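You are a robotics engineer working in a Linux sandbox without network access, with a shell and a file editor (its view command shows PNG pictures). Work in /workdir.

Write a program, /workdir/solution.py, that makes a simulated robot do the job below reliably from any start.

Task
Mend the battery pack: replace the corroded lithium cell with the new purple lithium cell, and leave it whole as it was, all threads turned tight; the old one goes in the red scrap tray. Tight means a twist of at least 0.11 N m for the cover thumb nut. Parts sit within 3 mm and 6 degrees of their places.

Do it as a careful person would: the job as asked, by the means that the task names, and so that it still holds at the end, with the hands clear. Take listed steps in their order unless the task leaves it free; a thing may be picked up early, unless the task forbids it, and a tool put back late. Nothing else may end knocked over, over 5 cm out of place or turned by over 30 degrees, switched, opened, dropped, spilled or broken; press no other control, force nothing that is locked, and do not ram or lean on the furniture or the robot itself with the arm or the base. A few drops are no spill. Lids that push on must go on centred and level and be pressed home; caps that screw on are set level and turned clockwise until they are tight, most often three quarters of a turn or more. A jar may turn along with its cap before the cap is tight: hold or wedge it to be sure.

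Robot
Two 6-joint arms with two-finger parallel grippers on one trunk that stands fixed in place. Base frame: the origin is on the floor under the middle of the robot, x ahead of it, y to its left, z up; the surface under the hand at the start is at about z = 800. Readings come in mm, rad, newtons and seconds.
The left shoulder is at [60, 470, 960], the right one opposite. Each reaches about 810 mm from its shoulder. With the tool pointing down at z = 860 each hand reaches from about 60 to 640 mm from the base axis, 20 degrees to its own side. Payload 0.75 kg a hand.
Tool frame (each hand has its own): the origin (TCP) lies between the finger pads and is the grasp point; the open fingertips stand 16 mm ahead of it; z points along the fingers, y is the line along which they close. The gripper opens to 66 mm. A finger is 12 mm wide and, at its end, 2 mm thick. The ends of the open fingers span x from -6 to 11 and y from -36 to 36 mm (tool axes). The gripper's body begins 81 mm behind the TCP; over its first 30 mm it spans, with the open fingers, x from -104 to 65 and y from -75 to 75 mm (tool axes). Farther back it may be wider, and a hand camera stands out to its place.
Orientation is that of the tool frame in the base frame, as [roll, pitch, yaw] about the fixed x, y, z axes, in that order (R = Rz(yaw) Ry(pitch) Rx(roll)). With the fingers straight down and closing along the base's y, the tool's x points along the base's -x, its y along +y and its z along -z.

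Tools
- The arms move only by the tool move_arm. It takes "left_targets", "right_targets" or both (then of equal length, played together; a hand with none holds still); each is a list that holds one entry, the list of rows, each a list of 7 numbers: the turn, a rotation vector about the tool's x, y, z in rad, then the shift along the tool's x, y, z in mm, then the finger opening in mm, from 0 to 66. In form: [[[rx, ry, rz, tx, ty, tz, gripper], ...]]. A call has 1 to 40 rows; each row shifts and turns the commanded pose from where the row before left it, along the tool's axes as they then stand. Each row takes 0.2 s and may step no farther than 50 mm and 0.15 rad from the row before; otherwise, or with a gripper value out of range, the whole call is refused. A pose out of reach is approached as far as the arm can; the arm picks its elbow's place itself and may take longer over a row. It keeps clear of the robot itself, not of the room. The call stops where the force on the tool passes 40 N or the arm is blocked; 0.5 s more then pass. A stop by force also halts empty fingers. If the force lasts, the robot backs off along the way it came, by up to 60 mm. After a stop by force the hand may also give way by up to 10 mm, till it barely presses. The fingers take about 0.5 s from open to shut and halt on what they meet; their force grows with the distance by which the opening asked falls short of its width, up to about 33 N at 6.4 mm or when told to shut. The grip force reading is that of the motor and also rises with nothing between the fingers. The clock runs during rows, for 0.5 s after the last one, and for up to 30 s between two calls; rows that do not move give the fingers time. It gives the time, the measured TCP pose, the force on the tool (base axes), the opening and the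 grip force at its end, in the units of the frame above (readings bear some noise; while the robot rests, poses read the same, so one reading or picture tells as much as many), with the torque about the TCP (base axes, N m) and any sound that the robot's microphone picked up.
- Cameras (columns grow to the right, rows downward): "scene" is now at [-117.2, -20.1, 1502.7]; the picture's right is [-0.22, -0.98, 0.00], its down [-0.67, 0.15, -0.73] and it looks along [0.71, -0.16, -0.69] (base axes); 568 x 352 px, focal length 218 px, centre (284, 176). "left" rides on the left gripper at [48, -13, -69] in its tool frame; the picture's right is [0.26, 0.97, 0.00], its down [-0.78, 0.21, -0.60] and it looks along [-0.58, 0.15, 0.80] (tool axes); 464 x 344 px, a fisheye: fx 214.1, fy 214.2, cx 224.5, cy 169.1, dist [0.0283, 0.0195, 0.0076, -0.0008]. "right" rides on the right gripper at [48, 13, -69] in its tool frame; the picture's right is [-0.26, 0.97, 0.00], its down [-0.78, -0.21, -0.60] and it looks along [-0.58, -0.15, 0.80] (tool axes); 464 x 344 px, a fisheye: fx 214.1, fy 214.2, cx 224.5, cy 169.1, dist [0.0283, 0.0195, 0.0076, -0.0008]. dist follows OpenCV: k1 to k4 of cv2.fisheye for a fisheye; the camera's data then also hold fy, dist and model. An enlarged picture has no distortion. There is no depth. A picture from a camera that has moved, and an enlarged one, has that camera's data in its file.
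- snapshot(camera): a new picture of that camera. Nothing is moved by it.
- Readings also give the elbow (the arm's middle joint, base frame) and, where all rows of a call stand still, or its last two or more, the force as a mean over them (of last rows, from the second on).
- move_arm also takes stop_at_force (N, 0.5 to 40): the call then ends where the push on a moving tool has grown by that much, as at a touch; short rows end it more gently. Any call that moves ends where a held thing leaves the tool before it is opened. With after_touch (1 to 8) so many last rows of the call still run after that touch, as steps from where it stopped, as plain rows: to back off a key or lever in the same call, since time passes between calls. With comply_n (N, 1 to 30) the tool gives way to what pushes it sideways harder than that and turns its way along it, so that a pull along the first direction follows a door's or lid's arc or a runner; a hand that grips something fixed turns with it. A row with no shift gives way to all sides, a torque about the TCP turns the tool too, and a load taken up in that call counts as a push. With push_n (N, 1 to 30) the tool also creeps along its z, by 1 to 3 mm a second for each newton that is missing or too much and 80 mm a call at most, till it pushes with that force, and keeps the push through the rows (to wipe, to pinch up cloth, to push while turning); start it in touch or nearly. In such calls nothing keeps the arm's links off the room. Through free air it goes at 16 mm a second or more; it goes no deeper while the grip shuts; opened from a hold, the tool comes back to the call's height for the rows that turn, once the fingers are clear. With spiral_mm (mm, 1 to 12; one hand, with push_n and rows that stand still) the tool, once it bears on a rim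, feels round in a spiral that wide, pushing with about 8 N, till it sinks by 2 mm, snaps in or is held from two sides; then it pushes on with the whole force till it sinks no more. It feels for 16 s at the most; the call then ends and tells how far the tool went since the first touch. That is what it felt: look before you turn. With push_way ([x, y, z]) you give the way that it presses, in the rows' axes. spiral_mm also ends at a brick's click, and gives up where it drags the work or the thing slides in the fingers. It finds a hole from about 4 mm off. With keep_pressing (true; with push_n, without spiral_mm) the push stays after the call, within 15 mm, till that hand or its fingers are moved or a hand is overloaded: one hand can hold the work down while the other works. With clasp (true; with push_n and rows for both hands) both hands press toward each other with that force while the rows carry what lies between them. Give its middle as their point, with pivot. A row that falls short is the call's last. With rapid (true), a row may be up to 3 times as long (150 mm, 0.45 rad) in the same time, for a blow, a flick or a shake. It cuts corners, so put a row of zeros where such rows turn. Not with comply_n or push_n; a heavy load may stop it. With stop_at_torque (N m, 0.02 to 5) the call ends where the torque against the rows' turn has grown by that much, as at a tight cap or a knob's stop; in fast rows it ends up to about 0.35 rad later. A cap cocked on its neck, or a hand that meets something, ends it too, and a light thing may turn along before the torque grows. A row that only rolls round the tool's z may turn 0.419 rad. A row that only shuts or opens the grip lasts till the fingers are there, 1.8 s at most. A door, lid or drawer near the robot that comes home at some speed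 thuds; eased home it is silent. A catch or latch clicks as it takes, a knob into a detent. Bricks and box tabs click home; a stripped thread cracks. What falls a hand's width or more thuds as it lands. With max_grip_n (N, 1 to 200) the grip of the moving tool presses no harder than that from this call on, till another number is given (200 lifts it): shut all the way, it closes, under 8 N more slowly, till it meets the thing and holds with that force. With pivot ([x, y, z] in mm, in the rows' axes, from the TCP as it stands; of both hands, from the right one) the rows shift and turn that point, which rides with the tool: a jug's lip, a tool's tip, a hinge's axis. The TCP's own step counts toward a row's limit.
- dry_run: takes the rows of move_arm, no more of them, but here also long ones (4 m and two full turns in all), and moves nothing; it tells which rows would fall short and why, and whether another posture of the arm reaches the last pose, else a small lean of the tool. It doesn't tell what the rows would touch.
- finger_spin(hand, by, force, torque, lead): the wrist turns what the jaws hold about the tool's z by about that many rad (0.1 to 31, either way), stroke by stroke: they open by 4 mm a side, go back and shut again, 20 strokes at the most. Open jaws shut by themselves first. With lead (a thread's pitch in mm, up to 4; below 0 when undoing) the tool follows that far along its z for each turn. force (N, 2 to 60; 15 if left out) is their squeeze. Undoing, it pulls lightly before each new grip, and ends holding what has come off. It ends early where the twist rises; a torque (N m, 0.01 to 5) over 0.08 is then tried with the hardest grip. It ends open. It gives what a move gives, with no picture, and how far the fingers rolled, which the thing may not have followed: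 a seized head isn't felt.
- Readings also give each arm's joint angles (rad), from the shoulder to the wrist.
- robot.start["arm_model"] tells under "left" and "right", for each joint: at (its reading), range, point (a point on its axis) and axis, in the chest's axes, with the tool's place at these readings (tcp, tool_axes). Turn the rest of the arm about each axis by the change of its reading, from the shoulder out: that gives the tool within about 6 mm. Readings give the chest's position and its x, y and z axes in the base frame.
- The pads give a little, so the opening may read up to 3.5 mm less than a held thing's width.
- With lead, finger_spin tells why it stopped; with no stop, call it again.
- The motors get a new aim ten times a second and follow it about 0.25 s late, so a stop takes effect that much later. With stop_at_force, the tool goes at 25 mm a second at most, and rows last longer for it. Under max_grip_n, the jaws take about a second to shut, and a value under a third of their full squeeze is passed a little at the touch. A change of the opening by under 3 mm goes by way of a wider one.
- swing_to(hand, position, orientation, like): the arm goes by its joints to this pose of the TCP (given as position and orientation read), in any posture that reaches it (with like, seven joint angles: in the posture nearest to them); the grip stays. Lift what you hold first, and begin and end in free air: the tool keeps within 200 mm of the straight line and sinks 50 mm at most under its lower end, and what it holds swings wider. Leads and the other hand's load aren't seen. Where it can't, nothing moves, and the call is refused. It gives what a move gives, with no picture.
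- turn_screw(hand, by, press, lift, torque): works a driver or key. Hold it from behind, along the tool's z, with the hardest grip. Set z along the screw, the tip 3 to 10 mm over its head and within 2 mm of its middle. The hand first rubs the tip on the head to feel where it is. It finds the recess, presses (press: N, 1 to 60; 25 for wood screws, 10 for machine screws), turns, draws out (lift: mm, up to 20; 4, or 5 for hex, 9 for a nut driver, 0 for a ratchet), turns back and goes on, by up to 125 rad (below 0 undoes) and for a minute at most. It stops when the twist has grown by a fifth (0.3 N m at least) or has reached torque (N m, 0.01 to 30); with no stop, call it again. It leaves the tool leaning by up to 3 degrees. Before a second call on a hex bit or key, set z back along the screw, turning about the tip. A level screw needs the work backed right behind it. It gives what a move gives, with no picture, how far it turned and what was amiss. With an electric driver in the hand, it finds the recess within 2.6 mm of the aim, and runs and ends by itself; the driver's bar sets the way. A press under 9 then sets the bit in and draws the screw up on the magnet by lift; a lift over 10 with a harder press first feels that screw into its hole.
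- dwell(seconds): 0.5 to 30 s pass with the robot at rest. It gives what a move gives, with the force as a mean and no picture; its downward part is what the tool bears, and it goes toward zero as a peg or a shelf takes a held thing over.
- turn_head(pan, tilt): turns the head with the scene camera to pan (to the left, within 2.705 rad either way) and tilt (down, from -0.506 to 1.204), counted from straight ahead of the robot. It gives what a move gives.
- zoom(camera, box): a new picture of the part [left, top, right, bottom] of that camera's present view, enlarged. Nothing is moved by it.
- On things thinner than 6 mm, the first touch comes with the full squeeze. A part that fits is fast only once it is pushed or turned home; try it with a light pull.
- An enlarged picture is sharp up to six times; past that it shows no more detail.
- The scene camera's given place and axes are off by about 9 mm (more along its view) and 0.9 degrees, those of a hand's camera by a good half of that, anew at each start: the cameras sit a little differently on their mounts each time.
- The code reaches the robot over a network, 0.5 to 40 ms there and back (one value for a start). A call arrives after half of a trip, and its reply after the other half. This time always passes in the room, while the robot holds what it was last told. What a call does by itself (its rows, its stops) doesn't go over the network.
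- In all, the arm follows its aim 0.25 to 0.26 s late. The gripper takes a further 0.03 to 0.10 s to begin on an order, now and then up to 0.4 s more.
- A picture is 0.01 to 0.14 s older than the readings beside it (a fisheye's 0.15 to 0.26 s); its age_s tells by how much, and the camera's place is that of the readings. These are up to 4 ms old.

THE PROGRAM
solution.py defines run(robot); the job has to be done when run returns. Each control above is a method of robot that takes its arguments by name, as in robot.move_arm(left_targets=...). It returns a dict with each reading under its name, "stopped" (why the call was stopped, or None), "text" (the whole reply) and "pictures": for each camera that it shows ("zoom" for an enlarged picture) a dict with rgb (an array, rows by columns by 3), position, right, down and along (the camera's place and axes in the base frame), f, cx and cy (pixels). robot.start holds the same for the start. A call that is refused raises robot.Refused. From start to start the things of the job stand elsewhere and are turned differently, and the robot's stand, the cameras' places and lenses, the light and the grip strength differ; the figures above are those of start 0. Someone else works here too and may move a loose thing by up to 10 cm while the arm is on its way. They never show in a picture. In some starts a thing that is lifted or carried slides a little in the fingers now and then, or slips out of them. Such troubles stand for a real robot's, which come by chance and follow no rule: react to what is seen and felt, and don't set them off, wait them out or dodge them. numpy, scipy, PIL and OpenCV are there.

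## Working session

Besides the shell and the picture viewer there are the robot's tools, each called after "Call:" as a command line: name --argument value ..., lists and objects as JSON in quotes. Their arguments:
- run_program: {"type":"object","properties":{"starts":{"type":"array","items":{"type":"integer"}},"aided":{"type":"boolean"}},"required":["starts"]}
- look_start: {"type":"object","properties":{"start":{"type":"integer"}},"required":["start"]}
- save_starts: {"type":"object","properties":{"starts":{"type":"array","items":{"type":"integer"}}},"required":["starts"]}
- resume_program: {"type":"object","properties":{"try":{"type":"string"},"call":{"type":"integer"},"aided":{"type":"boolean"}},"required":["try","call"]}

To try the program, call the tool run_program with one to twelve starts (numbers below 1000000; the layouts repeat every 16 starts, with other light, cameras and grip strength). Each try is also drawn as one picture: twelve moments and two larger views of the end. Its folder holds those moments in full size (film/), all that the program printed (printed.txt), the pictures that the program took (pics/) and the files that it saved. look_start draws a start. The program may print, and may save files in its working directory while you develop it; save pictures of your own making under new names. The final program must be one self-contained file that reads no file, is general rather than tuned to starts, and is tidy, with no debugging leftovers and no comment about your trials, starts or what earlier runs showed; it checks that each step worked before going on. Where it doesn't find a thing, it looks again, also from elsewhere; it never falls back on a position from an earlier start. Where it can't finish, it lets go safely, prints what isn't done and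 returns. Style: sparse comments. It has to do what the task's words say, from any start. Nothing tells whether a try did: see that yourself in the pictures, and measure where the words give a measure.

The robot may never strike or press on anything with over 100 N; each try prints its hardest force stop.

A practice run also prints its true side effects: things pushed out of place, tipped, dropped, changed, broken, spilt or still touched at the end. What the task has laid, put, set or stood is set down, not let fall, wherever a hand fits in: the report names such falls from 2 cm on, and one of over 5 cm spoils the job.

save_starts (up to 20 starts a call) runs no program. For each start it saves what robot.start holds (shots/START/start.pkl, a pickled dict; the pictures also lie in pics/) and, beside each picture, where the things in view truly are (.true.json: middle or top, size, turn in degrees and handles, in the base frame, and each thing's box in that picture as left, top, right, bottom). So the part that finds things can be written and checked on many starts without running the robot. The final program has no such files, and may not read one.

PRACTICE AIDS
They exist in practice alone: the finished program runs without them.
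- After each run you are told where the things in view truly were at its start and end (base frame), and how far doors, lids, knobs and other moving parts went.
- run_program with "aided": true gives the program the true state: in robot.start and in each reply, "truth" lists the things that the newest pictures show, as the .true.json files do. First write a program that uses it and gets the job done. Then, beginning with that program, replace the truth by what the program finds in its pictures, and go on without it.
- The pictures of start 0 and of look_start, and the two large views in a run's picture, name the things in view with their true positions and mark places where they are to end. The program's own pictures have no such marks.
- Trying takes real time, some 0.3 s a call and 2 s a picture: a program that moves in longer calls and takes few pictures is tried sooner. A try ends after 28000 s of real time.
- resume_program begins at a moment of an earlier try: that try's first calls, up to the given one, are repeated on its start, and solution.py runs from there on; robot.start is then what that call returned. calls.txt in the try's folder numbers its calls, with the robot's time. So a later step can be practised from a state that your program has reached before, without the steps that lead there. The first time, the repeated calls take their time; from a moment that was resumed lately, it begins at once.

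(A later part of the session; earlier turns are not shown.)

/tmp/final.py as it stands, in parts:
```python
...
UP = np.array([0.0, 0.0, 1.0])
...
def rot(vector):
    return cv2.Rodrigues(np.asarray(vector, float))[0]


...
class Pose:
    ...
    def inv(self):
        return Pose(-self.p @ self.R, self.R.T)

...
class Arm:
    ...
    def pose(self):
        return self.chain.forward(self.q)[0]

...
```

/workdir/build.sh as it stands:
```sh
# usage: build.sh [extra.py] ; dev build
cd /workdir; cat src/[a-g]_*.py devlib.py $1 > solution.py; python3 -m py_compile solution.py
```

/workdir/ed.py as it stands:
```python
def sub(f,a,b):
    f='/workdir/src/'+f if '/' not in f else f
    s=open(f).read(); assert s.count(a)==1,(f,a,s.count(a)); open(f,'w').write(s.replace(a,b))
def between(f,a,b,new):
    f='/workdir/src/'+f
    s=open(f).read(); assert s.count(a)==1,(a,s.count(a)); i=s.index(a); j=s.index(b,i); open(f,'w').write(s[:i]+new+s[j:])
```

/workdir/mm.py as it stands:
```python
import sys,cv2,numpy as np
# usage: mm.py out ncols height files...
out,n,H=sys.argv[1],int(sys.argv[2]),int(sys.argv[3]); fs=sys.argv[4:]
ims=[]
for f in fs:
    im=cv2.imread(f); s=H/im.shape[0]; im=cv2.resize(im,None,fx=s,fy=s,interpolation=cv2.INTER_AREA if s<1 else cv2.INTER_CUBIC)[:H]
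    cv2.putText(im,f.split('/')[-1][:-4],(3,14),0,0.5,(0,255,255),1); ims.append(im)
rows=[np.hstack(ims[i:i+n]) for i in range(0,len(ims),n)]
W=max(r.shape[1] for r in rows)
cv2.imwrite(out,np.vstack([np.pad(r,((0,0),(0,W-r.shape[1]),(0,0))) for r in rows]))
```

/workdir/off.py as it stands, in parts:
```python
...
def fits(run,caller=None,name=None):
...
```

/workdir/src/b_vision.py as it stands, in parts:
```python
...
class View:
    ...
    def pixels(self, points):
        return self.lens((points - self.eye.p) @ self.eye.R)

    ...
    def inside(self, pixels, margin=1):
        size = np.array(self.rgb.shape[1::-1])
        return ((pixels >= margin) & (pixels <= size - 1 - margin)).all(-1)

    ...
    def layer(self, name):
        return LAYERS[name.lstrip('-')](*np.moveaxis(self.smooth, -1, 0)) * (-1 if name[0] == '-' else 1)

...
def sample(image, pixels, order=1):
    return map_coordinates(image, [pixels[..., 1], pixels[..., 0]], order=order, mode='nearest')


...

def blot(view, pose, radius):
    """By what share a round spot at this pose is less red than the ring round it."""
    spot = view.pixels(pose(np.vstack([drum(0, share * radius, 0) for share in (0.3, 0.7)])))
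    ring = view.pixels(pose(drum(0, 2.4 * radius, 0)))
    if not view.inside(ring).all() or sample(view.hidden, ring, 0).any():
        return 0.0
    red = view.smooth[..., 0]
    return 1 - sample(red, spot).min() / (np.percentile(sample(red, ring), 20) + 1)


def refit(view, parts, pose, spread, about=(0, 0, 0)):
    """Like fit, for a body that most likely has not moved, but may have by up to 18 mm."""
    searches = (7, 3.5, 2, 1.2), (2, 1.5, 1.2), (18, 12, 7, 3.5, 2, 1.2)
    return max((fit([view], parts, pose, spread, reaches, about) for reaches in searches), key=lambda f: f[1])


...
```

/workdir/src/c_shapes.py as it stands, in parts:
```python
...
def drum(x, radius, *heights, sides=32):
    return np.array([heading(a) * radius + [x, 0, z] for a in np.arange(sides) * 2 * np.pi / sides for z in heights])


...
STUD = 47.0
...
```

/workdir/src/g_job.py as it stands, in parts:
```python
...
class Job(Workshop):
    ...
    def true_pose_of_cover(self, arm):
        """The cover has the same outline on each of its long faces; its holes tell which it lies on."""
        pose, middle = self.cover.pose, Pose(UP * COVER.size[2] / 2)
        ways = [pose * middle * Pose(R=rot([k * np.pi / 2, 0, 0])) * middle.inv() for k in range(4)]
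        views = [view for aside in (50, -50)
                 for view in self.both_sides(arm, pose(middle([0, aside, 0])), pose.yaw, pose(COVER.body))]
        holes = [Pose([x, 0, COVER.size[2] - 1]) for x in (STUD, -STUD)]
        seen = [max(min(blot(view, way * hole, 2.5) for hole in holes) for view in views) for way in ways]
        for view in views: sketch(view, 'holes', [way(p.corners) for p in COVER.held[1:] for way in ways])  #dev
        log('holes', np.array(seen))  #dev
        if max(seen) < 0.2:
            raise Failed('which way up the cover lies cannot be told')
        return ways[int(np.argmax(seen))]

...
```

Call:
resume_program --try "044_start63" --call 369 --aided true

```text
start 63: the program ran to its end; ended at 694 s after 205 calls; force stops 0; side effects: none; picture: runs/051_start63/film.png
truly, at the start (base frame, mm): battery case middle [362.0, -10.0, 849.0], turned -35.0 degrees; purple lithium cell middle [455.0, -117.0, 832.0], turned -90.0 degrees; orange battery cover middle [362.0, -10.0, 865.0], turned -35.0 degrees; cover thumb nut middle [324.0, 17.0, 894.0], turned -35.0 degrees; cover thumb nut middle [400.0, -37.0, 894.0], turned -35.0 degrees; red scrap tray top [365.0, -145.0, 804.0], turned 58.0 degrees; red scrap tray middle [365.0, -145.0, 812.0], turned 58.0 degrees; steel parts dish middle [570.0, -150.0, 821.0], turned -90.0 degrees; parts scale tare button middle [524.0, 25.0, 819.0], slid to -0.0 (shut 0.0, open 2.0); purple spare board middle [495.0, 245.0, 804.0], turned -113.0 degrees; pliers middle [581.0, 179.0, 807.0], turned 2.0 degrees; parts scale middle [610.0, 80.0, 809.0], turned -90.0 degrees; silver rechargeable cell middle [540.0, 280.0, 807.0], turned 169.0 degrees; sponge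 middle [740.0, -190.0, 816.0]
truly, at the end (base frame, mm): battery case middle [364.0, 162.0, 849.0], turned -30.0 degrees; purple lithium cell middle [343.0, 174.0, 838.0], turned -31.0 degrees; purple lithium cell middle [455.0, -117.0, 832.0], turned -90.0 degrees; purple lithium cell middle [384.0, 150.0, 838.0], turned -31.0 degrees; blue contact board middle [364.0, 162.0, 878.0], turned -30.0 degrees; orange battery cover middle [418.0, 298.0, 823.0], turned 90.0 degrees; cover thumb nut middle [356.0, 296.0, 805.0], turned -178.0 degrees; cover thumb nut middle [300.0, 56.0, 805.0], turned 137.0 degrees; corroded lithium cell middle [364.0, 162.0, 838.0], turned -31.0 degrees; red scrap tray top [365.0, -145.0, 804.0], turned 58.0 degrees; red scrap tray middle [365.0, -145.0, 812.0], turned 58.0 degrees; wing nut middle [508.0, 485.0, 807.0], turned -50.0 degrees; large washer middle [503.0, 525.0, 801.0], turned -10.0 degrees; large nut middle [488.0, 560.0, 803.0], turned -90.0 degrees; purple spare board middle [495.0, 245.0, 804.0], turned -113.0 degrees; circuit board with a cold joint middle [550.0, 420.0, 806.0], turned -84.0 degrees
truly, parts that move: parts scale tare button slides from 0 (shut) to 2 (open) mm: -0 at the start, -0 to -0 on the way, -0 at the end; top drawer unit drawer slides from 0 (shut) to 455 (open) mm: 0 at the start, 0 to 0 on the way, 0 at the end; charger spring contact slides from 0 (shut) to 4 (open) mm: -0 at the start, -0 to -0 on the way, -0 at the end
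x: the cover is not where it was
```

```bash
cd /workdir && for r in 050 051; do grep -vE "shows|survey" runs/${r}_*/log.txt | cut -c1-250; done
```

```text
 429.0 #0 RESUME [('044_start62', 4)]
 443.7 #375 sight left the cover [412.2 339.8 800.2] yaw 0.0 share [0.99 0.99 0.99] moved [-0.58  0.21  0.16]
 443.7 #375 recover the cover in pack [-246.5   42.     0.1] yaw 89.7
 443.7 #375 move the cover [64.91   inf]
 451.0 #382 sight left the cover [412.3 339.9 799.9] yaw 0.1 share [0.99 0.99 0.99] moved [ 0.13  0.04 -0.29]
 458.0 #386 confirm the cover 1.00 [-0.16 -0.3  -0.14]
 463.9 #393 grasp the cover miss [0.22 0.05 0.26] q [0.28 0.59 1.54 0.14 1.54 0.23] lean 0.55
 476.1 #401 regard the cover share 1.00 [-0.05 -0.4  -0.33] [-0.25 -0.35 -0.44] grip [-17.69  -0.4   41.6 ]
 480.5 #406 put the cover [432.2 491.6 861. ] yaw 176.6 tilt 90.0 z -6 F 3 14 height -0.5
 484.6 #409 move the cover [178.68    inf]
 494.1 #417 sight left the cover [457.1 533.  861.4] yaw -126.4 tilt 90.4 share [0.99 0.99 0.99] moved [0.74 0.71 0.39]
 503.8 #421 confirm the cover 1.00 [-0.17  0.26  0.82]
 509.5 #426 grasp the cover miss [-0.3  -0.15 -0.39] q [ 0.22  0.2   2.21 -1.06  0.82 -1.06] lean 0.73
 520.4 #432 regard the cover share 0.63 [-0.01 -0.51  0.97] [0.14 0.05 0.65] grip [11.34  0.51 18.  ]
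 525.3 #437 put the cover [460. 532. 800.] yaw -90.0 z -6 F 2 18 height 0.6
 538.1 #448 sight left the cover [468.2 533.3 799.8] yaw -91.0 share [0.91 0.91 0.91] moved [ 7.55  0.87 -0.21]
 550.9 #462 holes [ 0.   -0.01  0.25  0.02]
 550.9 #462 move the cover [51.63   inf]
 559.1 #469 sight left the cover [468.4 533.  800. ] yaw -90.9 share [0.87 0.87 0.87] moved [ 0.26 -0.34  0.23]
 568.7 #473 confirm the cover 1.00 [-0.61 -0.31 -0.47]
 573.0 #478 grasp the cover miss [ 0.28  0.15 -0.14] q [-0.42  0.49  1.72  0.53  1.23  0.88] lean 0.55
 584.7 #485 regard the cover share 1.00 [ 0.51  0.33 -0.32] [ 0.33 -0.09 -0.07] grip [-17.18  -0.33  41.93]
 589.1 #490 put the cover [464.  508.5 861. ] yaw 90.0 tilt 90.0 z -6 F 3 15 height -0.4
 593.1 #493 move the cover [175.66    inf]
 603.5 #501 sight left the cover [465.1 555.4 861.4] yaw -34.6 tilt 89.9 share [0.93 0.93 0.93] moved [0.09 0.11 0.39]
 614.6 #505 confirm the cover 1.00 [-0.49 -0.21  0.68]
 620.3 #510 grasp the cover miss [ 0.6  -0.3   0.22] q [ 0.16  0.4   1.87 -0.78  1.17 -0.96] lean 0.72
 632.3 #518 regard the cover share 0.65 [0.24 0.46 1.02] [-0.18  0.02  0.79] grip [11.22  0.46 17.59]
 637.1 #523 put the cover [464. 556. 800.] yaw 90.0 z -6 F 1 16 height 0.8
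 649.9 #534 sight left the cover [464.2 556.9 800.1] yaw 89.2 share [0.92 0.92 0.92] moved [-0.72 -0.08  0.13]
 649.9 #534 TROUBLE x the cover could not be stood up 
 661.8 #544 sight left the cover [464.2 557.1 800.2] yaw 89.2 share [0.92 0.92 0.92] moved [0.06 0.23 0.03]
 661.8 #544 recover the cover in pack [-463.4   95.4    0. ] yaw 178.8
 674.9 #558 holes [0.84 0.   0.   0.01]
 682.0 #561 END [('tery case', [352.0, 95.0, 849.0], -90.0, 0), ('hium cell', [352.0, 119.0, 838.0], -91.0, 0), ('hium cell', [344.0, -122.0, 832.0], 130.0, 0), ('hium cell', [351.0, 72.0, 838.0], -90.0, 0), ('act board', [352.0, 95.0, 878.0], -91.0,
 438.4 #0 RESUME [('044_start63', 4)]
 452.4 #382 sight left the cover [348.4 370.6 801.2] yaw 29.3 share [0.95 0.95 0.95] moved [-0.89 -1.36  1.2 ]
 452.4 #382 recover the cover in pack [-134.4  177.2    2.1] yaw 60.5
 452.4 #382 move the cover [58.69   inf]
 460.6 #389 sight left the cover [348.1 370.6 800.6] yaw 29.3 share [0.92 0.92 0.92] moved [-0.23  0.04 -0.61]
 468.6 #393 confirm the cover 1.00 [0.92 0.4  0.01]
 472.9 #398 grasp the cover miss [-0.14 -0.14  0.71] q [0.1  0.36 1.96 0.32 1.31 0.45] lean 0.55
 483.3 #404 regard the cover share 0.88 [ 0.72 -0.62 -0.15] [-0.77  0.12 -0.2 ] grip [-17.82  -0.62  41.1 ]
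 487.9 #409 put the cover [320.2 428.4 861. ] yaw 56.6 tilt 90.0 z -6 F 2 19 height -0.1
 492.8 #412 move the cover [249.54    inf]
 501.9 #420 sight left the cover [312.2 395.7 862.1] yaw 148.7 tilt 89.8 share [0.68 0.68 0.68 0.53 0.79 0.77 0.22] moved [ 0.16 -0.84  1.05]
 508.5 #424 confirm the cover 0.80 [-1.73  3.88  0.98]
 508.5 #424 TROUBLE x the cover is not where it was 
 519.1 #434 sight left the cover [312.1 395.3 862.8] yaw 125.2 tilt 90.0 share [0.77 0.77 0.77 0.51 0.69 0.77 0.33] moved [-0.1  -0.43  0.78]
 519.1 #434 recover the cover in pack [-178.1  179.3   63.8] yaw -162.8 tilt 89.8
 519.1 #434 move the cover [300.97    inf]
 526.8 #441 sight left the cover [312.8 395.2 863.4] yaw 90.1 tilt 90.3 share [0.79 0.79 0.79 0.46 0.78 0.84 0.88] moved [ 0.69 -0.06  0.59]
 532.2 #445 confirm the cover 0.85 [-2.2   3.25 -0.96]
 536.3 #448 grasp the cover miss [ 0.62 -0.36  0.53] q [-0.03  0.35  1.96  0.32  1.5   0.35] lean 0.73
 547.8 #455 regard the cover share 0.55 [-3.17  0.25  5.61] [-0.25  5.87  0.05] grip [ 5.39 -0.25 16.2 ]
 554.6 #460 put the cover [428. 288. 800.] yaw 90.0 z -6 F 6 20 height 5.5
 567.0 #471 sight left the cover [430.7 286.7 800.3] yaw 90.5 share [0.95 0.94 0.95] moved [-1.92  0.93  0.27]
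 580.7 #486 holes [0.01 0.   0.01 0.3 ]
 580.7 #486 move the cover [125.4   inf]
 587.5 #493 sight left the cover [430.4 286.4 800.4] yaw 90.6 share [0.99 0.99 0.99] moved [-0.3  -0.31  0.13]
 599.8 #498 confirm the cover 0.94 [1.56 0.81 0.58]
 604.1 #503 grasp the cover miss [-0.05  0.63 -0.63] q [0.17 0.33 2.01 0.76 0.85 1.23] lean 0.55
 616.8 #510 regard the cover share 0.87 [ 0.73 -0.27 -0.13] [0.09 2.13 0.65] grip [-18.24  -0.27  42.01]
 620.7 #514 put the cover [428.  264.5 861. ] yaw -153.4 tilt 90.0 z -3.5 F 1 18 height 3.7
 624.7 #517 move the cover [283.21    inf]
 635.1 #525 sight left the cover [402.8 288.4 862. ] yaw 146.9 tilt 89.6 share [0.85 0.84 0.86] moved [-4.43 -0.23  1.04]
 642.4 #529 confirm the cover 0.99 [-0.28 -0.56  0.  ]
 647.9 #534 grasp the cover miss [ 0.27  0.03 -0.06] q [0.35 0.74 1.24 0.22 1.84 0.3 ] lean 0.71
 660.6 #542 regard the cover share 0.61 [-1.21 -0.07 -4.97] [-0.41 -1.14  0.04] grip [15.03  0.07 22.23]
 664.8 #546 put the cover [428. 288. 800.] yaw 90.0 z -3.5 F 2 16 height 2.3
 677.3 #557 sight left the cover [428.2 285.2 800.5] yaw 89.3 share [0.88 0.88 0.88] moved [-2.57 -1.27  0.51]
 690.1 #571 holes [0.84 0.   0.01 0.  ]
 693.6 #574 END [('tery case', [364.0, 162.0, 849.0], -30.0, 0), ('hium cell', [343.0, 174.0, 838.0], -31.0, 0), ('hium cell', [455.0, -117.0, 832.0], -90.0, 0), ('hium cell', [384.0, 150.0, 838.0], -31.0, 0), ('act board', [364.0, 162.0, 878.0], -30
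```

```bash
cd /workdir && python3 mm.py /tmp/m.png 4 300 runs/050_start62/k0462*holes* runs/051_start63/k0420* runs/051_start63/k0424* runs/051_start63/k0455*
```

```text
(no output)
```

View /tmp/m.png

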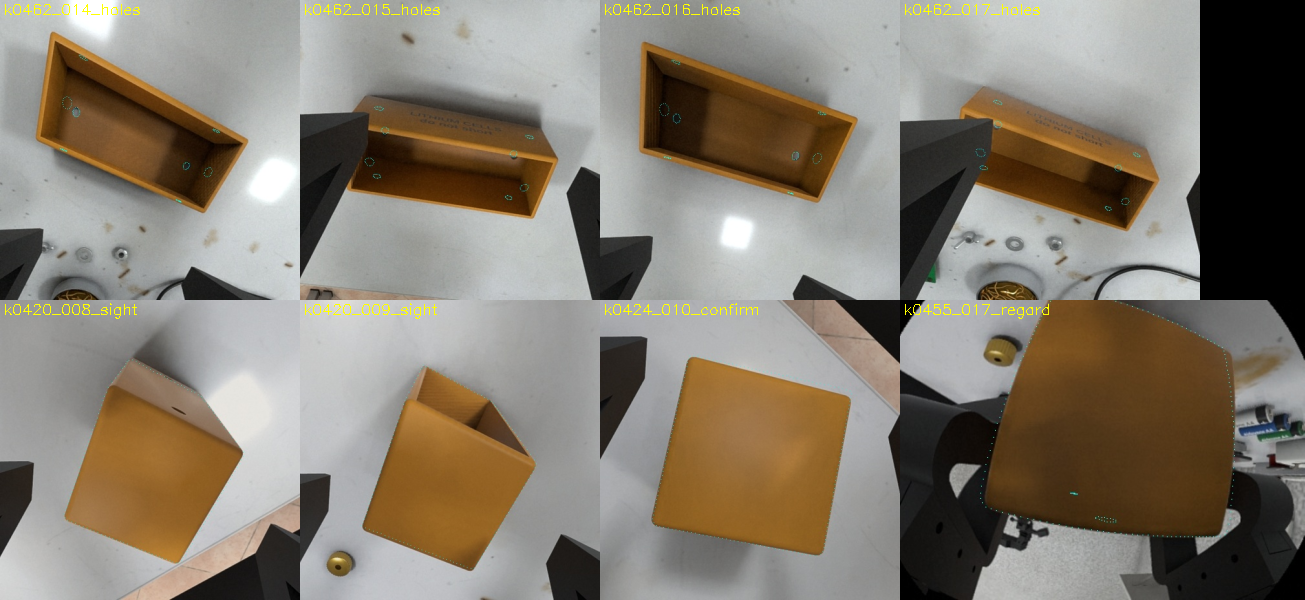

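```bash
cd /workdir && python3 - <<'E'
from ed import *
between('b_vision.py',"def blot(","def refit(",'''def blot(view, layer, pose, radius):
    """By what share the layer falls in a round spot at this pose, against the ring round it."""
    spot = view.pixels(pose(np.vstack([drum(0, share * radius, 0) for share in (0.3, 0.7)])))
    ring = view.pixels(pose(drum(0, 2.4 * radius, 0)))
    if not view.inside(ring).all() or sample(view.hidden, ring, 0).any():
        return 0.0
    values = np.maximum(view.layer(layer), 0) + 10
    return 1 - sample(values, spot).min() / np.percentile(sample(values, ring), 20)


''')
sub('g_job.py',"blot(view, way * hole, 2.5)","blot(view, 'orange', way * hole, 2.5)")
E
cat > t.py <<'E'
from off import *
def ways(pose):
    middle=Pose(UP*23.5); return [pose * middle * Pose(R=rot([k * np.pi / 2, 0, 0])) * middle.inv() for k in range(4)]
def sc(v,pose): return np.array([min(blot(v,'orange',w*Pose([x,0,46]),2.5) for x in (STUD,-STUD)) for w in ways(pose)])
seen={}
for r in fits('048_start69',name='COVER.parts'):
    if r.share>.7: pose=r.result
for r in fits('048_start69',caller='holed'):
    seen[round(r.views[0].eye.p.sum(),1)]=r.views[0]
for v in seen.values(): print(sc(v,pose).ravel())
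for run in ['050_start62','051_start63']:
    best={}
    for r in fits(run,caller='sight',name='COVER.parts'):
        if r.share>.7 and not r.result.lying: best[r.n]=r
    for n,b in best.items():
        print(run,n,*[sc(v,b.result) for v in b.views])
E
python3 t.py
```

```text
[-0.04 -0.05 -0.03 -0.03]
[-0.02 -0.13 -0.   -0.02]
[ 0.   -0.01 -0.   -0.01]
[-0.04 -0.01 -0.56  0.07]
[-0.   -0.   -0.01 -0.  ]
[ 0.   -0.11 -1.24 -0.  ]
050_start62 375 [ 0.84 -0.01  0.01 -0.07] [ 0.82 -0.05  0.01 -0.  ]
050_start62 382 [ 0.83 -0.04 -0.   -0.01] [ 0.85  0.    0.   -0.07]
050_start62 448 [-0.13 -0.03  0.71 -0.03] [-0.4  -0.07  0.62 -0.07]
050_start62 469 [-0.29 -0.04  0.68 -0.05] [-0.15 -0.04  0.66 -0.07]
050_start62 534 [ 0.83 -0.06 -0.01  0.  ] [ 0.85 -0.01 -0.02 -0.06]
050_start62 544 [ 0.85 -0.   -0.02 -0.07] [ 0.84 -0.08 -0.02 -0.01]
051_start63 382 [ 0.83 -0.   -0.   -0.05] [ 0.79 -0.08 -0.   -0.01]
051_start63 389 [ 0.79 -0.05  0.   -0.  ] [ 0.83 -0.01  0.01 -0.05]
051_start63 471 [-0.01 -0.27 -0.01 -0.01] [-0.   -0.01 -0.   -0.04]
051_start63 493 [-0.01 -0.01 -0.01 -0.02] [-0.01 -0.24 -0.02 -0.01]
051_start63 557 [ 0.81 -0.06 -0.01 -0.02] [ 0.84 -0.02 -0.01 -0.07]
```

```bash
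cd /workdir && python3 - <<'E'
from ed import *
sub('g_job.py',"""        seen = [max(min(blot(view, 'orange', way * hole, 2.5) for hole in holes) for view in views) for way in ways]
""","""        seen = [max(min(blot(view, layer, way * hole, 2.5) for hole in holes)
                    for view in views for layer in ('orange', '-dark')) for way in ways]
""")
sub('g_job.py',"if max(seen) < 0.2:","if max(seen) < 0.15:")
E
sed -i "s/blot(v,'orange',w/blot(v,'-dark',w/" t.py; python3 t.py | head -7; sh build.sh; python3 final.py /tmp/final.py; cp -r src old/src_052
```

```text
[-0.05 -0.05 -0.03 -0.02]
[-0.02 -0.2  -0.01 -0.01]
[-0.01 -0.01 -0.01 -0.01]
[-0.04 -0.01 -0.5   0.29]
[-0.   -0.    0.   -0.01]
[ 0.   -0.14 -1.59 -0.01]
050_start62 375 [ 0.76 -0.01  0.    0.  ] [ 0.68  0.01 -0.01  0.01]
once numpy
once __call__
once __mul__
undefined set() 1825 lines
```

Call:
run_program --starts '[85,70,71,73,78,79,80,81]'

```text
start 85: the program ran to its end; ended at 920 s after 778 calls; force stops 0; side effects: none; picture: runs/052_start85/film.png
truly, at the start (base frame, mm): battery case middle [410.0, 46.0, 849.0], turned -123.0 degrees; purple lithium cell middle [432.0, -180.0, 832.0], turned -22.0 degrees; orange battery cover middle [410.0, 46.0, 865.0], turned -123.0 degrees; cover thumb nut middle [435.0, 85.0, 894.0], turned -123.0 degrees; cover thumb nut middle [384.0, 6.0, 894.0], turned -123.0 degrees; red scrap tray top [320.0, -90.0, 804.0], turned 86.0 degrees; red scrap tray middle [320.0, -90.0, 812.0], turned 86.0 degrees; parts scale tare button middle [524.0, 75.0, 819.0], slid to -0.0 (shut 0.0, open 2.0); purple spare board middle [495.0, 295.0, 804.0], turned -113.0 degrees; pliers middle [581.0, 229.0, 807.0], turned 2.0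 degrees; parts scale middle [610.0, 130.0, 809.0], turned -90.0 degrees; silver rechargeable cell middle [540.0, 330.0, 807.0], turned 169.0 degrees; blue rechargeable cell middle [570.0, 330.0, 807.0], turned 174.0 degrees; steel parts dish middle [570.0, -100.0, 821.0], turned -90.0 degrees; green rechargeable cell middle [600.0, 330.0, 807.0], turned -180.0 degrees; flux pen middle [604.0, 387.0, 807.0], turned -97.0 degrees
truly, at the end (base frame, mm): battery case middle [353.0, 80.0, 849.0], turned -125.0 degrees; purple lithium cell middle [367.0, 99.0, 838.0], turned -125.0 degrees; purple lithium cell middle [353.0, 79.0, 838.0], turned -45.0 degrees; purple lithium cell middle [340.0, 60.0, 838.0], turned -125.0 degrees; blue contact board middle [382.0, 469.0, 807.0], turned -1.0 degrees; orange battery cover middle [369.0, 330.0, 823.0], turned -30.0 degrees; cover thumb nut middle [283.0, 182.0, 805.0], turned 112.0 degrees; cover thumb nut middle [346.0, 232.0, 805.0], turned 112.0 degrees; corroded lithium cell middle [317.0, -93.0, 836.0], turned -45.0 degrees; red scrap tray top [321.0, -91.0, 804.0], turned 86.0 degrees; purple spare board middle [495.0, 295.0, 804.0], turned -113.0 degrees; wing nut middle [508.0, 535.0, 807.0], turned -50.0 degrees; silver rechargeable cell middle [540.0, 330.0, 807.0], turned 169.0 degrees; circuit board with a cold joint middle [550.0, 470.0, 806.0], turned -84.0 degrees; large washer middle [503.0, 575.0, 801.0], turned -10.0 degrees; red scrap tray middle [321.0, -91.0, 812.0], turned 86.0 degrees
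truly, parts that move: parts scale tare button slides from 0 (shut) to 2 (open) mm: -0 at the start, -0 to -0 on the way, -0 at the end; top drawer unit drawer slides from 0 (shut) to 455 (open) mm: 0 at the start, 0 to 0 on the way, 0 at the end
putting back the contact board: the fingers did not close on the contact board
putting back the contact board: the fingers did not close on the contact board
putting back the contact board: the fingers did not close on the contact board
putting back the contact board: the fingers did not close on the contact board
putting back the contact board: the fingers did not close on the contact board
putting back the contact board: the fingers did not close on the contact board
not done: putting back the contact board, putting back the cover, tightening thumb nut 1, tightening thumb nut 2, trying thumb nut 1 again, putting the pack back in its place

start 70: the program ran to its end; ended at 1183 s after 1001 calls; force stops 0; side effects: none; picture: runs/052_start70/film.png
truly, at the start (base frame, mm): battery case middle [291.0, 28.0, 849.0], turned -80.0 degrees; purple lithium cell middle [389.0, -114.0, 832.0], turned 85.0 degrees; orange battery cover middle [291.0, 28.0, 865.0], turned -80.0 degrees; cover thumb nut middle [283.0, 75.0, 894.0], turned -80.0 degrees; cover thumb nut middle [299.0, -18.0, 894.0], turned -80.0 degrees; red scrap tray top [292.0, -115.0, 804.0], turned -21.0 degrees; red scrap tray middle [292.0, -115.0, 812.0], turned -21.0 degrees; steel parts dish middle [570.0, -100.0, 821.0], turned -90.0 degrees; parts scale tare button middle [524.0, 75.0, 819.0], slid to -0.0 (shut 0.0, open 2.0); purple spare board middle [495.0, 295.0, 804.0], turned -113.0 degrees; pliers middle [581.0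, 229.0, 807.0], turned 2.0 degrees; parts scale middle [610.0, 130.0, 809.0], turned -90.0 degrees; silver rechargeable cell middle [540.0, 330.0, 807.0], turned 169.0 degrees
truly, at the end (base frame, mm): battery case middle [288.0, 41.0, 849.0], turned -81.0 degrees; blue contact board middle [288.0, 41.0, 878.0], turned -81.0 degrees; orange battery cover middle [288.0, 41.0, 865.0], turned -81.0 degrees; cover thumb nut middle [281.0, 87.0, 894.0], turned 107.0 degrees; cover thumb nut middle [295.0, -6.0, 894.0], turned -113.0 degrees; corroded lithium cell middle [287.0, -119.0, 836.0], turned -56.0 degrees; red scrap tray top [293.0, -116.0, 804.0], turned -21.0 degrees; purple spare board middle [495.0, 295.0, 804.0], turned -113.0 degrees; red scrap tray middle [293.0, -116.0, 812.0], turned -21.0 degrees; wing nut middle [508.0, 535.0, 807.0], turned -50.0 degrees; silver rechargeable cell middle [540.0, 330.0, 807.0], turned 169.0 degrees; circuit board with a cold joint middle [550.0, 470.0, 806.0], turned -84.0 degrees; blue rechargeable cell middle [570.0, 330.0, 807.0], turned 174.0 degrees; brass wool tip cleaner middle [560.0, 585.0, 814.0], turned -90.0 degrees; green rechargeable cell middle [600.0, 330.0, 807.0], turned -180.0 degrees; flux pen middle [604.0, 387.0, 807.0], turned -97.0 degrees
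truly, parts that move: parts scale tare button slides from 0 (shut) to 2 (open) mm: -0 at the start, -0 to -0 on the way, -0 at the end; top drawer unit drawer slides from 0 (shut) to 455 (open) mm: 0 at the start, 0 to 0 on the way, 0 at the end
putting the corroded cell in the scrap tray: the corroded cell left the fingers
done

start 71: the program ran to its end; ended at 1293 s after 1163 calls; force stops 0; side effects: none; picture: runs/052_start71/film.png
truly, at the start (base frame, mm): battery case middle [289.0, 10.0, 849.0], turned -80.0 degrees; purple lithium cell middle [441.0, -70.0, 832.0], turned 52.0 degrees; orange battery cover middle [289.0, 10.0, 865.0], turned -80.0 degrees; cover thumb nut middle [281.0, 56.0, 894.0], turned -80.0 degrees; cover thumb nut middle [297.0, -37.0, 894.0], turned -80.0 degrees; red scrap tray top [414.0, -226.0, 804.0], turned 24.0 degrees; red scrap tray middle [414.0, -226.0, 812.0], turned 24.0 degrees; purple spare board middle [495.0, 195.0, 804.0], turned -113.0 degrees; silver rechargeable cell middle [540.0, 230.0, 807.0], turned 169.0 degrees; pliers middle [581.0, 129.0, 807.0], turned 2.0 degrees; blue rechargeable cell middle [570.0, 230.0, 807.0], turned 174.0 degrees; steel parts dish middle [570.0, -200.0, 821.0], turned -90.0 degrees; parts scale middle [610.0, 30.0, 809.0], turned -90.0 degrees; green rechargeable cell middle [600.0, 230.0, 807.0], turned 180.0 degrees
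truly, at the end (base frame, mm): battery case middle [291.0, 10.0, 849.0], turned -81.0 degrees; orange battery cover middle [291.0, 10.0, 865.0], turned -81.0 degrees; cover thumb nut middle [284.0, 57.0, 894.0], turned 105.0 degrees; cover thumb nut middle [298.0, -36.0, 894.0], turned -102.0 degrees; corroded lithium cell middle [414.0, -226.0, 836.0], turned -85.0 degrees; red scrap tray top [416.0, -225.0, 804.0], turned 24.0 degrees; red scrap tray middle [416.0, -225.0, 812.0], turned 24.0 degrees; wing nut middle [508.0, 435.0, 807.0], turned -50.0 degrees; large nut middle [488.0, 510.0, 803.0], turned -90.0 degrees; large washer middle [503.0, 475.0, 801.0], turned -10.0 degrees; circuit board with a cold joint middle [550.0, 370.0, 806.0], turned -84.0 degrees; brass wool tip cleaner middle [560.0, 485.0, 814.0], turned -90.0 degrees; purple spare board middle [495.0, 195.0, 804.0], turned -113.0 degrees; silver rechargeable cell middle [540.0, 230.0, 807.0], turned 169.0 degrees
truly, parts that move: parts scale tare button slides from 0 (shut) to 2 (open) mm: -0 at the start, -0 to -0 on the way, -0 at the end; charger spring contact slides from 0 (shut) to 4 (open) mm: -0 at the start, -0 to -0 on the way, -0 at the end; top drawer unit drawer slides from 0 (shut) to 455 (open) mm: 0 at the start, 0 to 0 on the way, 0 at the end
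done

start 73: the program ran to its end; ended at 1317 s after 1193 calls; force stops 0; side effects: none; picture: runs/052_start73/film.png
truly, at the start (base frame, mm): battery case middle [318.0, 51.0, 849.0], turned -57.0 degrees; purple lithium cell middle [383.0, -41.0, 832.0], turned 142.0 degrees; orange battery cover middle [318.0, 51.0, 865.0], turned -57.0 degrees; cover thumb nut middle [292.0, 91.0, 894.0], turned -57.0 degrees; cover thumb nut middle [343.0, 12.0, 894.0], turned -57.0 degrees; red scrap tray top [362.0, -148.0, 804.0], turned 91.0 degrees; red scrap tray middle [362.0, -148.0, 812.0], turned 91.0 degrees; parts scale tare button middle [524.0, 75.0, 819.0], slid to -0.0 (shut 0.0, open 2.0); purple spare board middle [495.0, 295.0, 804.0], turned -113.0 degrees; pliers middle [581.0, 229.0, 807.0], turned 2.0 degrees; parts scale middle [610.0, 130.0, 809.0], turned -90.0 degrees; silver rechargeable cell middle [540.0, 330.0, 807.0], turned 169.0 degrees; blue rechargeable cell middle [570.0, 330.0, 807.0], turned 174.0 degrees; steel parts dish middle [570.0, -100.0, 821.0], turned -90.0 degrees; green rechargeable cell middle [600.0, 330.0, 807.0], turned 180.0 degrees; flux pen middle [604.0, 387.0, 807.0], turned -97.0 degrees
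truly, at the end (base frame, mm): battery case middle [321.0, 52.0, 849.0], turned -58.0 degrees; orange battery cover middle [320.0, 51.0, 865.0], turned -58.0 degrees; cover thumb nut middle [296.0, 91.0, 894.0], turned 57.0 degrees; cover thumb nut middle [346.0, 12.0, 894.0], turned -73.0 degrees; corroded lithium cell middle [362.0, -148.0, 836.0], turned -98.0 degrees; red scrap tray top [362.0, -148.0, 804.0], turned 91.0 degrees; purple spare board middle [495.0, 295.0, 804.0], turned -113.0 degrees; red scrap tray middle [362.0, -148.0, 812.0], turned 91.0 degrees; wing nut middle [508.0, 535.0, 807.0], turned -50.0 degrees; silver rechargeable cell middle [540.0, 330.0, 807.0], turned 169.0 degrees; circuit board with a cold joint middle [550.0, 470.0, 806.0], turned -84.0 degrees; blue rechargeable cell middle [570.0, 330.0, 807.0], turned 174.0 degrees; green rechargeable cell middle [600.0, 330.0, 807.0], turned 180.0 degrees; brass wool tip cleaner middle [560.0, 585.0, 814.0], turned -90.0 degrees; flux pen middle [604.0, 387.0, 807.0], turned -97.0 degrees; pliers middle [581.0, 229.0, 807.0], turned 2.0 degrees
truly, parts that move: parts scale tare button slides from 0 (shut) to 2 (open) mm: -0 at the start, -0 to -0 on the way, -0 at the end; top drawer unit drawer slides from 0 (shut) to 455 (open) mm: 0 at the start, 0 to 0 on the way, 0 at the end
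taking off the contact board: the contact board left the fingers
done

start 78: the program ran to its end; ended at 1363 s after 1217 calls; force stops 0; side effects: none; picture: runs/052_start78/film.png
truly, at the start (base frame, mm): battery case middle [429.0, -8.0, 849.0], turned -88.0 degrees; purple lithium cell middle [344.0, -122.0, 832.0], turned 130.0 degrees; orange battery cover middle [429.0, -8.0, 865.0], turned -88.0 degrees; cover thumb nut middle [427.0, 39.0, 894.0], turned -88.0 degrees; cover thumb nut middle [431.0, -55.0, 894.0], turned -88.0 degrees; red scrap tray top [433.0, -183.0, 804.0], turned 15.0 degrees; red scrap tray middle [433.0, -183.0, 812.0], turned 15.0 degrees; parts scale tare button middle [574.0, 25.0, 819.0], slid to -0.0 (shut 0.0, open 2.0); purple spare board middle [545.0, 245.0, 804.0], turned -113.0 degrees; pliers middle [631.0, 179.0, 807.0], turned 2.0 degrees; steel parts dish middle [620.0, -150.0, 821.0], turned -90.0 degrees; silver rechargeable cell middle [590.0, 280.0, 807.0], turned 169.0 degrees; parts scale middle [660.0, 80.0, 809.0], turned -90.0 degrees; blue rechargeable cell middle [620.0, 280.0, 807.0], turned 174.0 degrees; green rechargeable cell middle [650.0, 280.0, 807.0], turned -180.0 degrees
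truly, at the end (base frame, mm): battery case middle [431.0, -13.0, 849.0], turned -89.0 degrees; blue contact board middle [430.0, -12.0, 878.0], turned -89.0 degrees; orange battery cover middle [432.0, -13.0, 865.0], turned -89.0 degrees; cover thumb nut middle [430.0, 34.0, 894.0], turned 34.0 degrees; cover thumb nut middle [432.0, -60.0, 894.0], turned 145.0 degrees; corroded lithium cell middle [435.0, -183.0, 836.0], turned -92.0 degrees; red scrap tray top [433.0, -183.0, 804.0], turned 15.0 degrees; red scrap tray middle [433.0, -183.0, 812.0], turned 15.0 degrees; wing nut middle [558.0, 485.0, 807.0], turned -50.0 degrees; purple spare board middle [545.0, 245.0, 804.0], turned -113.0 degrees; large washer middle [553.0, 525.0, 801.0], turned -10.0 degrees; large nut middle [538.0, 560.0, 803.0], turned -90.0 degrees; circuit board with a cold joint middle [600.0, 420.0, 806.0], turned -84.0 degrees; silver rechargeable cell middle [590.0, 280.0, 807.0], turned 169.0 degrees
truly, parts that move: parts scale tare button slides from 0 (shut) to 2 (open) mm: -0 at the start, -0 to -0 on the way, -0 at the end; top drawer unit drawer slides from 0 (shut) to 455 (open) mm: 0 at the start, 0 to 0 on the way, 0 at the end
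done

start 79: the program ran to its end; ended at 1383 s after 1249 calls; force stops 0; side effects: none; picture: runs/052_start79/film.png
truly, at the start (base frame, mm): battery case middle [362.0, -10.0, 849.0], turned -35.0 degrees; purple lithium cell middle [455.0, -117.0, 832.0], turned -90.0 degrees; orange battery cover middle [362.0, -10.0, 865.0], turned -35.0 degrees; cover thumb nut middle [324.0, 17.0, 894.0], turned -35.0 degrees; cover thumb nut middle [400.0, -37.0, 894.0], turned -35.0 degrees; red scrap tray top [365.0, -145.0, 804.0], turned 58.0 degrees; red scrap tray middle [365.0, -145.0, 812.0], turned 58.0 degrees; parts scale tare button middle [524.0, 25.0, 819.0], slid to -0.0 (shut 0.0, open 2.0); steel parts dish middle [570.0, -150.0, 821.0], turned -90.0 degrees; purple spare board middle [495.0, 245.0, 804.0], turned -113.0 degrees; pliers middle [581.0, 179.0, 807.0], turned 2.0 degrees; parts scale middle [610.0, 80.0, 809.0], turned -90.0 degrees; silver rechargeable cell middle [540.0, 280.0, 807.0], turned 169.0 degrees; blue rechargeable cell middle [570.0, 280.0, 807.0], turned 174.0 degrees; green rechargeable cell middle [600.0, 280.0, 807.0], turned -180.0 degrees; sponge middle [740.0, -190.0, 816.0]
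truly, at the end (base frame, mm): battery case middle [363.0, -7.0, 849.0], turned -33.0 degrees; orange battery cover middle [364.0, -8.0, 865.0], turned -34.0 degrees; cover thumb nut middle [324.0, 19.0, 894.0], turned 137.0 degrees; cover thumb nut middle [403.0, -33.0, 894.0], turned -82.0 degrees; corroded lithium cell middle [367.0, -146.0, 836.0], turned -66.0 degrees; red scrap tray top [365.0, -145.0, 804.0], turned 58.0 degrees; wing nut middle [508.0, 485.0, 807.0], turned -50.0 degrees; red scrap tray middle [365.0, -145.0, 812.0], turned 58.0 degrees; large washer middle [503.0, 525.0, 801.0], turned -10.0 degrees; large nut middle [488.0, 560.0, 803.0], turned -90.0 degrees; purple spare board middle [495.0, 245.0, 804.0], turned -113.0 degrees; circuit board with a cold joint middle [550.0, 420.0, 806.0], turned -84.0 degrees; silver rechargeable cell middle [540.0, 280.0, 807.0], turned 169.0 degrees; brass wool tip cleaner middle [560.0, 535.0, 814.0], turned -90.0 degrees; blue rechargeable cell middle [570.0, 280.0, 807.0], turned 174.0 degrees
truly, parts that move: parts scale tare button slides from 0 (shut) to 2 (open) mm: -0 at the start, -0 to -0 on the way, -0 at the end; top drawer unit drawer slides from 0 (shut) to 455 (open) mm: 0 at the start, 0 to 0 on the way, 0 at the end
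putting back the contact board: the fingers did not close on the contact board
done

start 80: the program ran to its end; ended at 1228 s after 1078 calls; force stops 0; side effects: none; picture: runs/052_start80/film.png
truly, at the start (base frame, mm): battery case middle [356.0, 79.0, 849.0], turned -86.0 degrees; purple lithium cell middle [330.0, -83.0, 832.0], turned 130.0 degrees; orange battery cover middle [356.0, 79.0, 865.0], turned -86.0 degrees; cover thumb nut middle [353.0, 125.0, 894.0], turned -86.0 degrees; cover thumb nut middle [360.0, 32.0, 894.0], turned -86.0 degrees; red scrap tray top [421.0, -153.0, 804.0], turned -9.0 degrees; red scrap tray middle [421.0, -153.0, 812.0], turned -9.0 degrees; steel parts dish middle [570.0, -100.0, 821.0], turned -90.0 degrees; purple spare board middle [495.0, 295.0, 804.0], turned -113.0 degrees; pliers middle [581.0, 229.0, 807.0], turned 2.0 degrees; silver rechargeable cell middle [540.0, 330.0, 807.0], turned 169.0 degrees; blue rechargeable cell middle [570.0, 330.0, 807.0], turned 174.0 degrees; parts scale middle [610.0, 130.0, 809.0], turned -90.0 degrees; green rechargeable cell middle [600.0, 330.0, 807.0], turned -180.0 degrees
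truly, at the end (base frame, mm): battery case middle [358.0, 98.0, 849.0], turned -78.0 degrees; blue contact board middle [358.0, 98.0, 878.0], turned -79.0 degrees; orange battery cover middle [358.0, 97.0, 865.0], turned -79.0 degrees; cover thumb nut middle [349.0, 144.0, 894.0], turned -22.0 degrees; cover thumb nut middle [368.0, 51.0, 894.0], turned -114.0 degrees; corroded lithium cell middle [421.0, -152.0, 836.0], turned -90.0 degrees; red scrap tray top [422.0, -153.0, 804.0], turned -9.0 degrees; purple spare board middle [495.0, 295.0, 804.0], turned -113.0 degrees; red scrap tray middle [422.0, -153.0, 812.0], turned -9.0 degrees; wing nut middle [508.0, 535.0, 807.0], turned -50.0 degrees; silver rechargeable cell middle [540.0, 330.0, 807.0], turned 169.0 degrees; large washer middle [503.0, 575.0, 801.0], turned -10.0 degrees; circuit board with a cold joint middle [550.0, 470.0, 806.0], turned -84.0 degrees; blue rechargeable cell middle [570.0, 330.0, 807.0], turned 174.0 degrees; brass wool tip cleaner middle [560.0, 585.0, 814.0], turned -90.0 degrees
truly, parts that move: parts scale tare button slides from 0 (shut) to 2 (open) mm: -0 at the start, -0 to -0 on the way, -0 at the end; top drawer unit drawer slides from 0 (shut) to 455 (open) mm: 0 at the start, 0 to 0 on the way, 0 at the end; charger spring contact slides from 0 (shut) to 4 (open) mm: -0 at the start, -0 to -0 on the way, -0 at the end
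done

start 81: the program ran to its end; ended at 1419 s after 1292 calls; force stops 0; side effects: none; picture: runs/052_start81/film.png
truly, at the start (base frame, mm): battery case middle [414.0, 64.0, 849.0], turned -45.0 degrees; purple lithium cell middle [510.0, -42.0, 832.0], turned 21.0 degrees; orange battery cover middle [414.0, 64.0, 865.0], turned -45.0 degrees; cover thumb nut middle [381.0, 98.0, 894.0], turned -45.0 degrees; cover thumb nut middle [447.0, 31.0, 894.0], turned -45.0 degrees; red scrap tray top [410.0, -65.0, 804.0], turned -90.0 degrees; red scrap tray middle [410.0, -65.0, 812.0], turned -90.0 degrees; parts scale tare button middle [624.0, 175.0, 819.0], slid to -0.0 (shut 0.0, open 2.0); purple spare board middle [595.0, 395.0, 804.0], turned -113.0 degrees; pliers middle [681.0, 329.0, 807.0], turned 2.0 degrees; silver rechargeable cell middle [640.0, 430.0, 807.0], turned 169.0 degrees; parts scale middle [710.0, 230.0, 809.0], turned -90.0 degrees
truly, at the end (base frame, mm): battery case middle [414.0, 65.0, 849.0], turned -45.0 degrees; orange battery cover middle [414.0, 64.0, 865.0], turned -46.0 degrees; cover thumb nut middle [381.0, 98.0, 894.0], turned 111.0 degrees; cover thumb nut middle [447.0, 31.0, 894.0], turned -50.0 degrees; corroded lithium cell middle [410.0, -67.0, 836.0], turned -27.0 degrees; red scrap tray top [411.0, -66.0, 804.0], turned -90.0 degrees; purple spare board middle [595.0, 395.0, 804.0], turned -113.0 degrees
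truly, parts that move: parts scale tare button slides from 0 (shut) to 2 (open) mm: -0 at the start, -0 to -0 on the way, -0 at the end; top drawer unit drawer slides from 0 (shut) to 455 (open) mm: 0 at the start, 0 to 0 on the way, 0 at the end; charger spring contact slides from 0 (shut) to 4 (open) mm: -0 at the start, -0 to -0 on the way, -0 at the end
putting back the cover: the cover was not where the hand could take it
done
```

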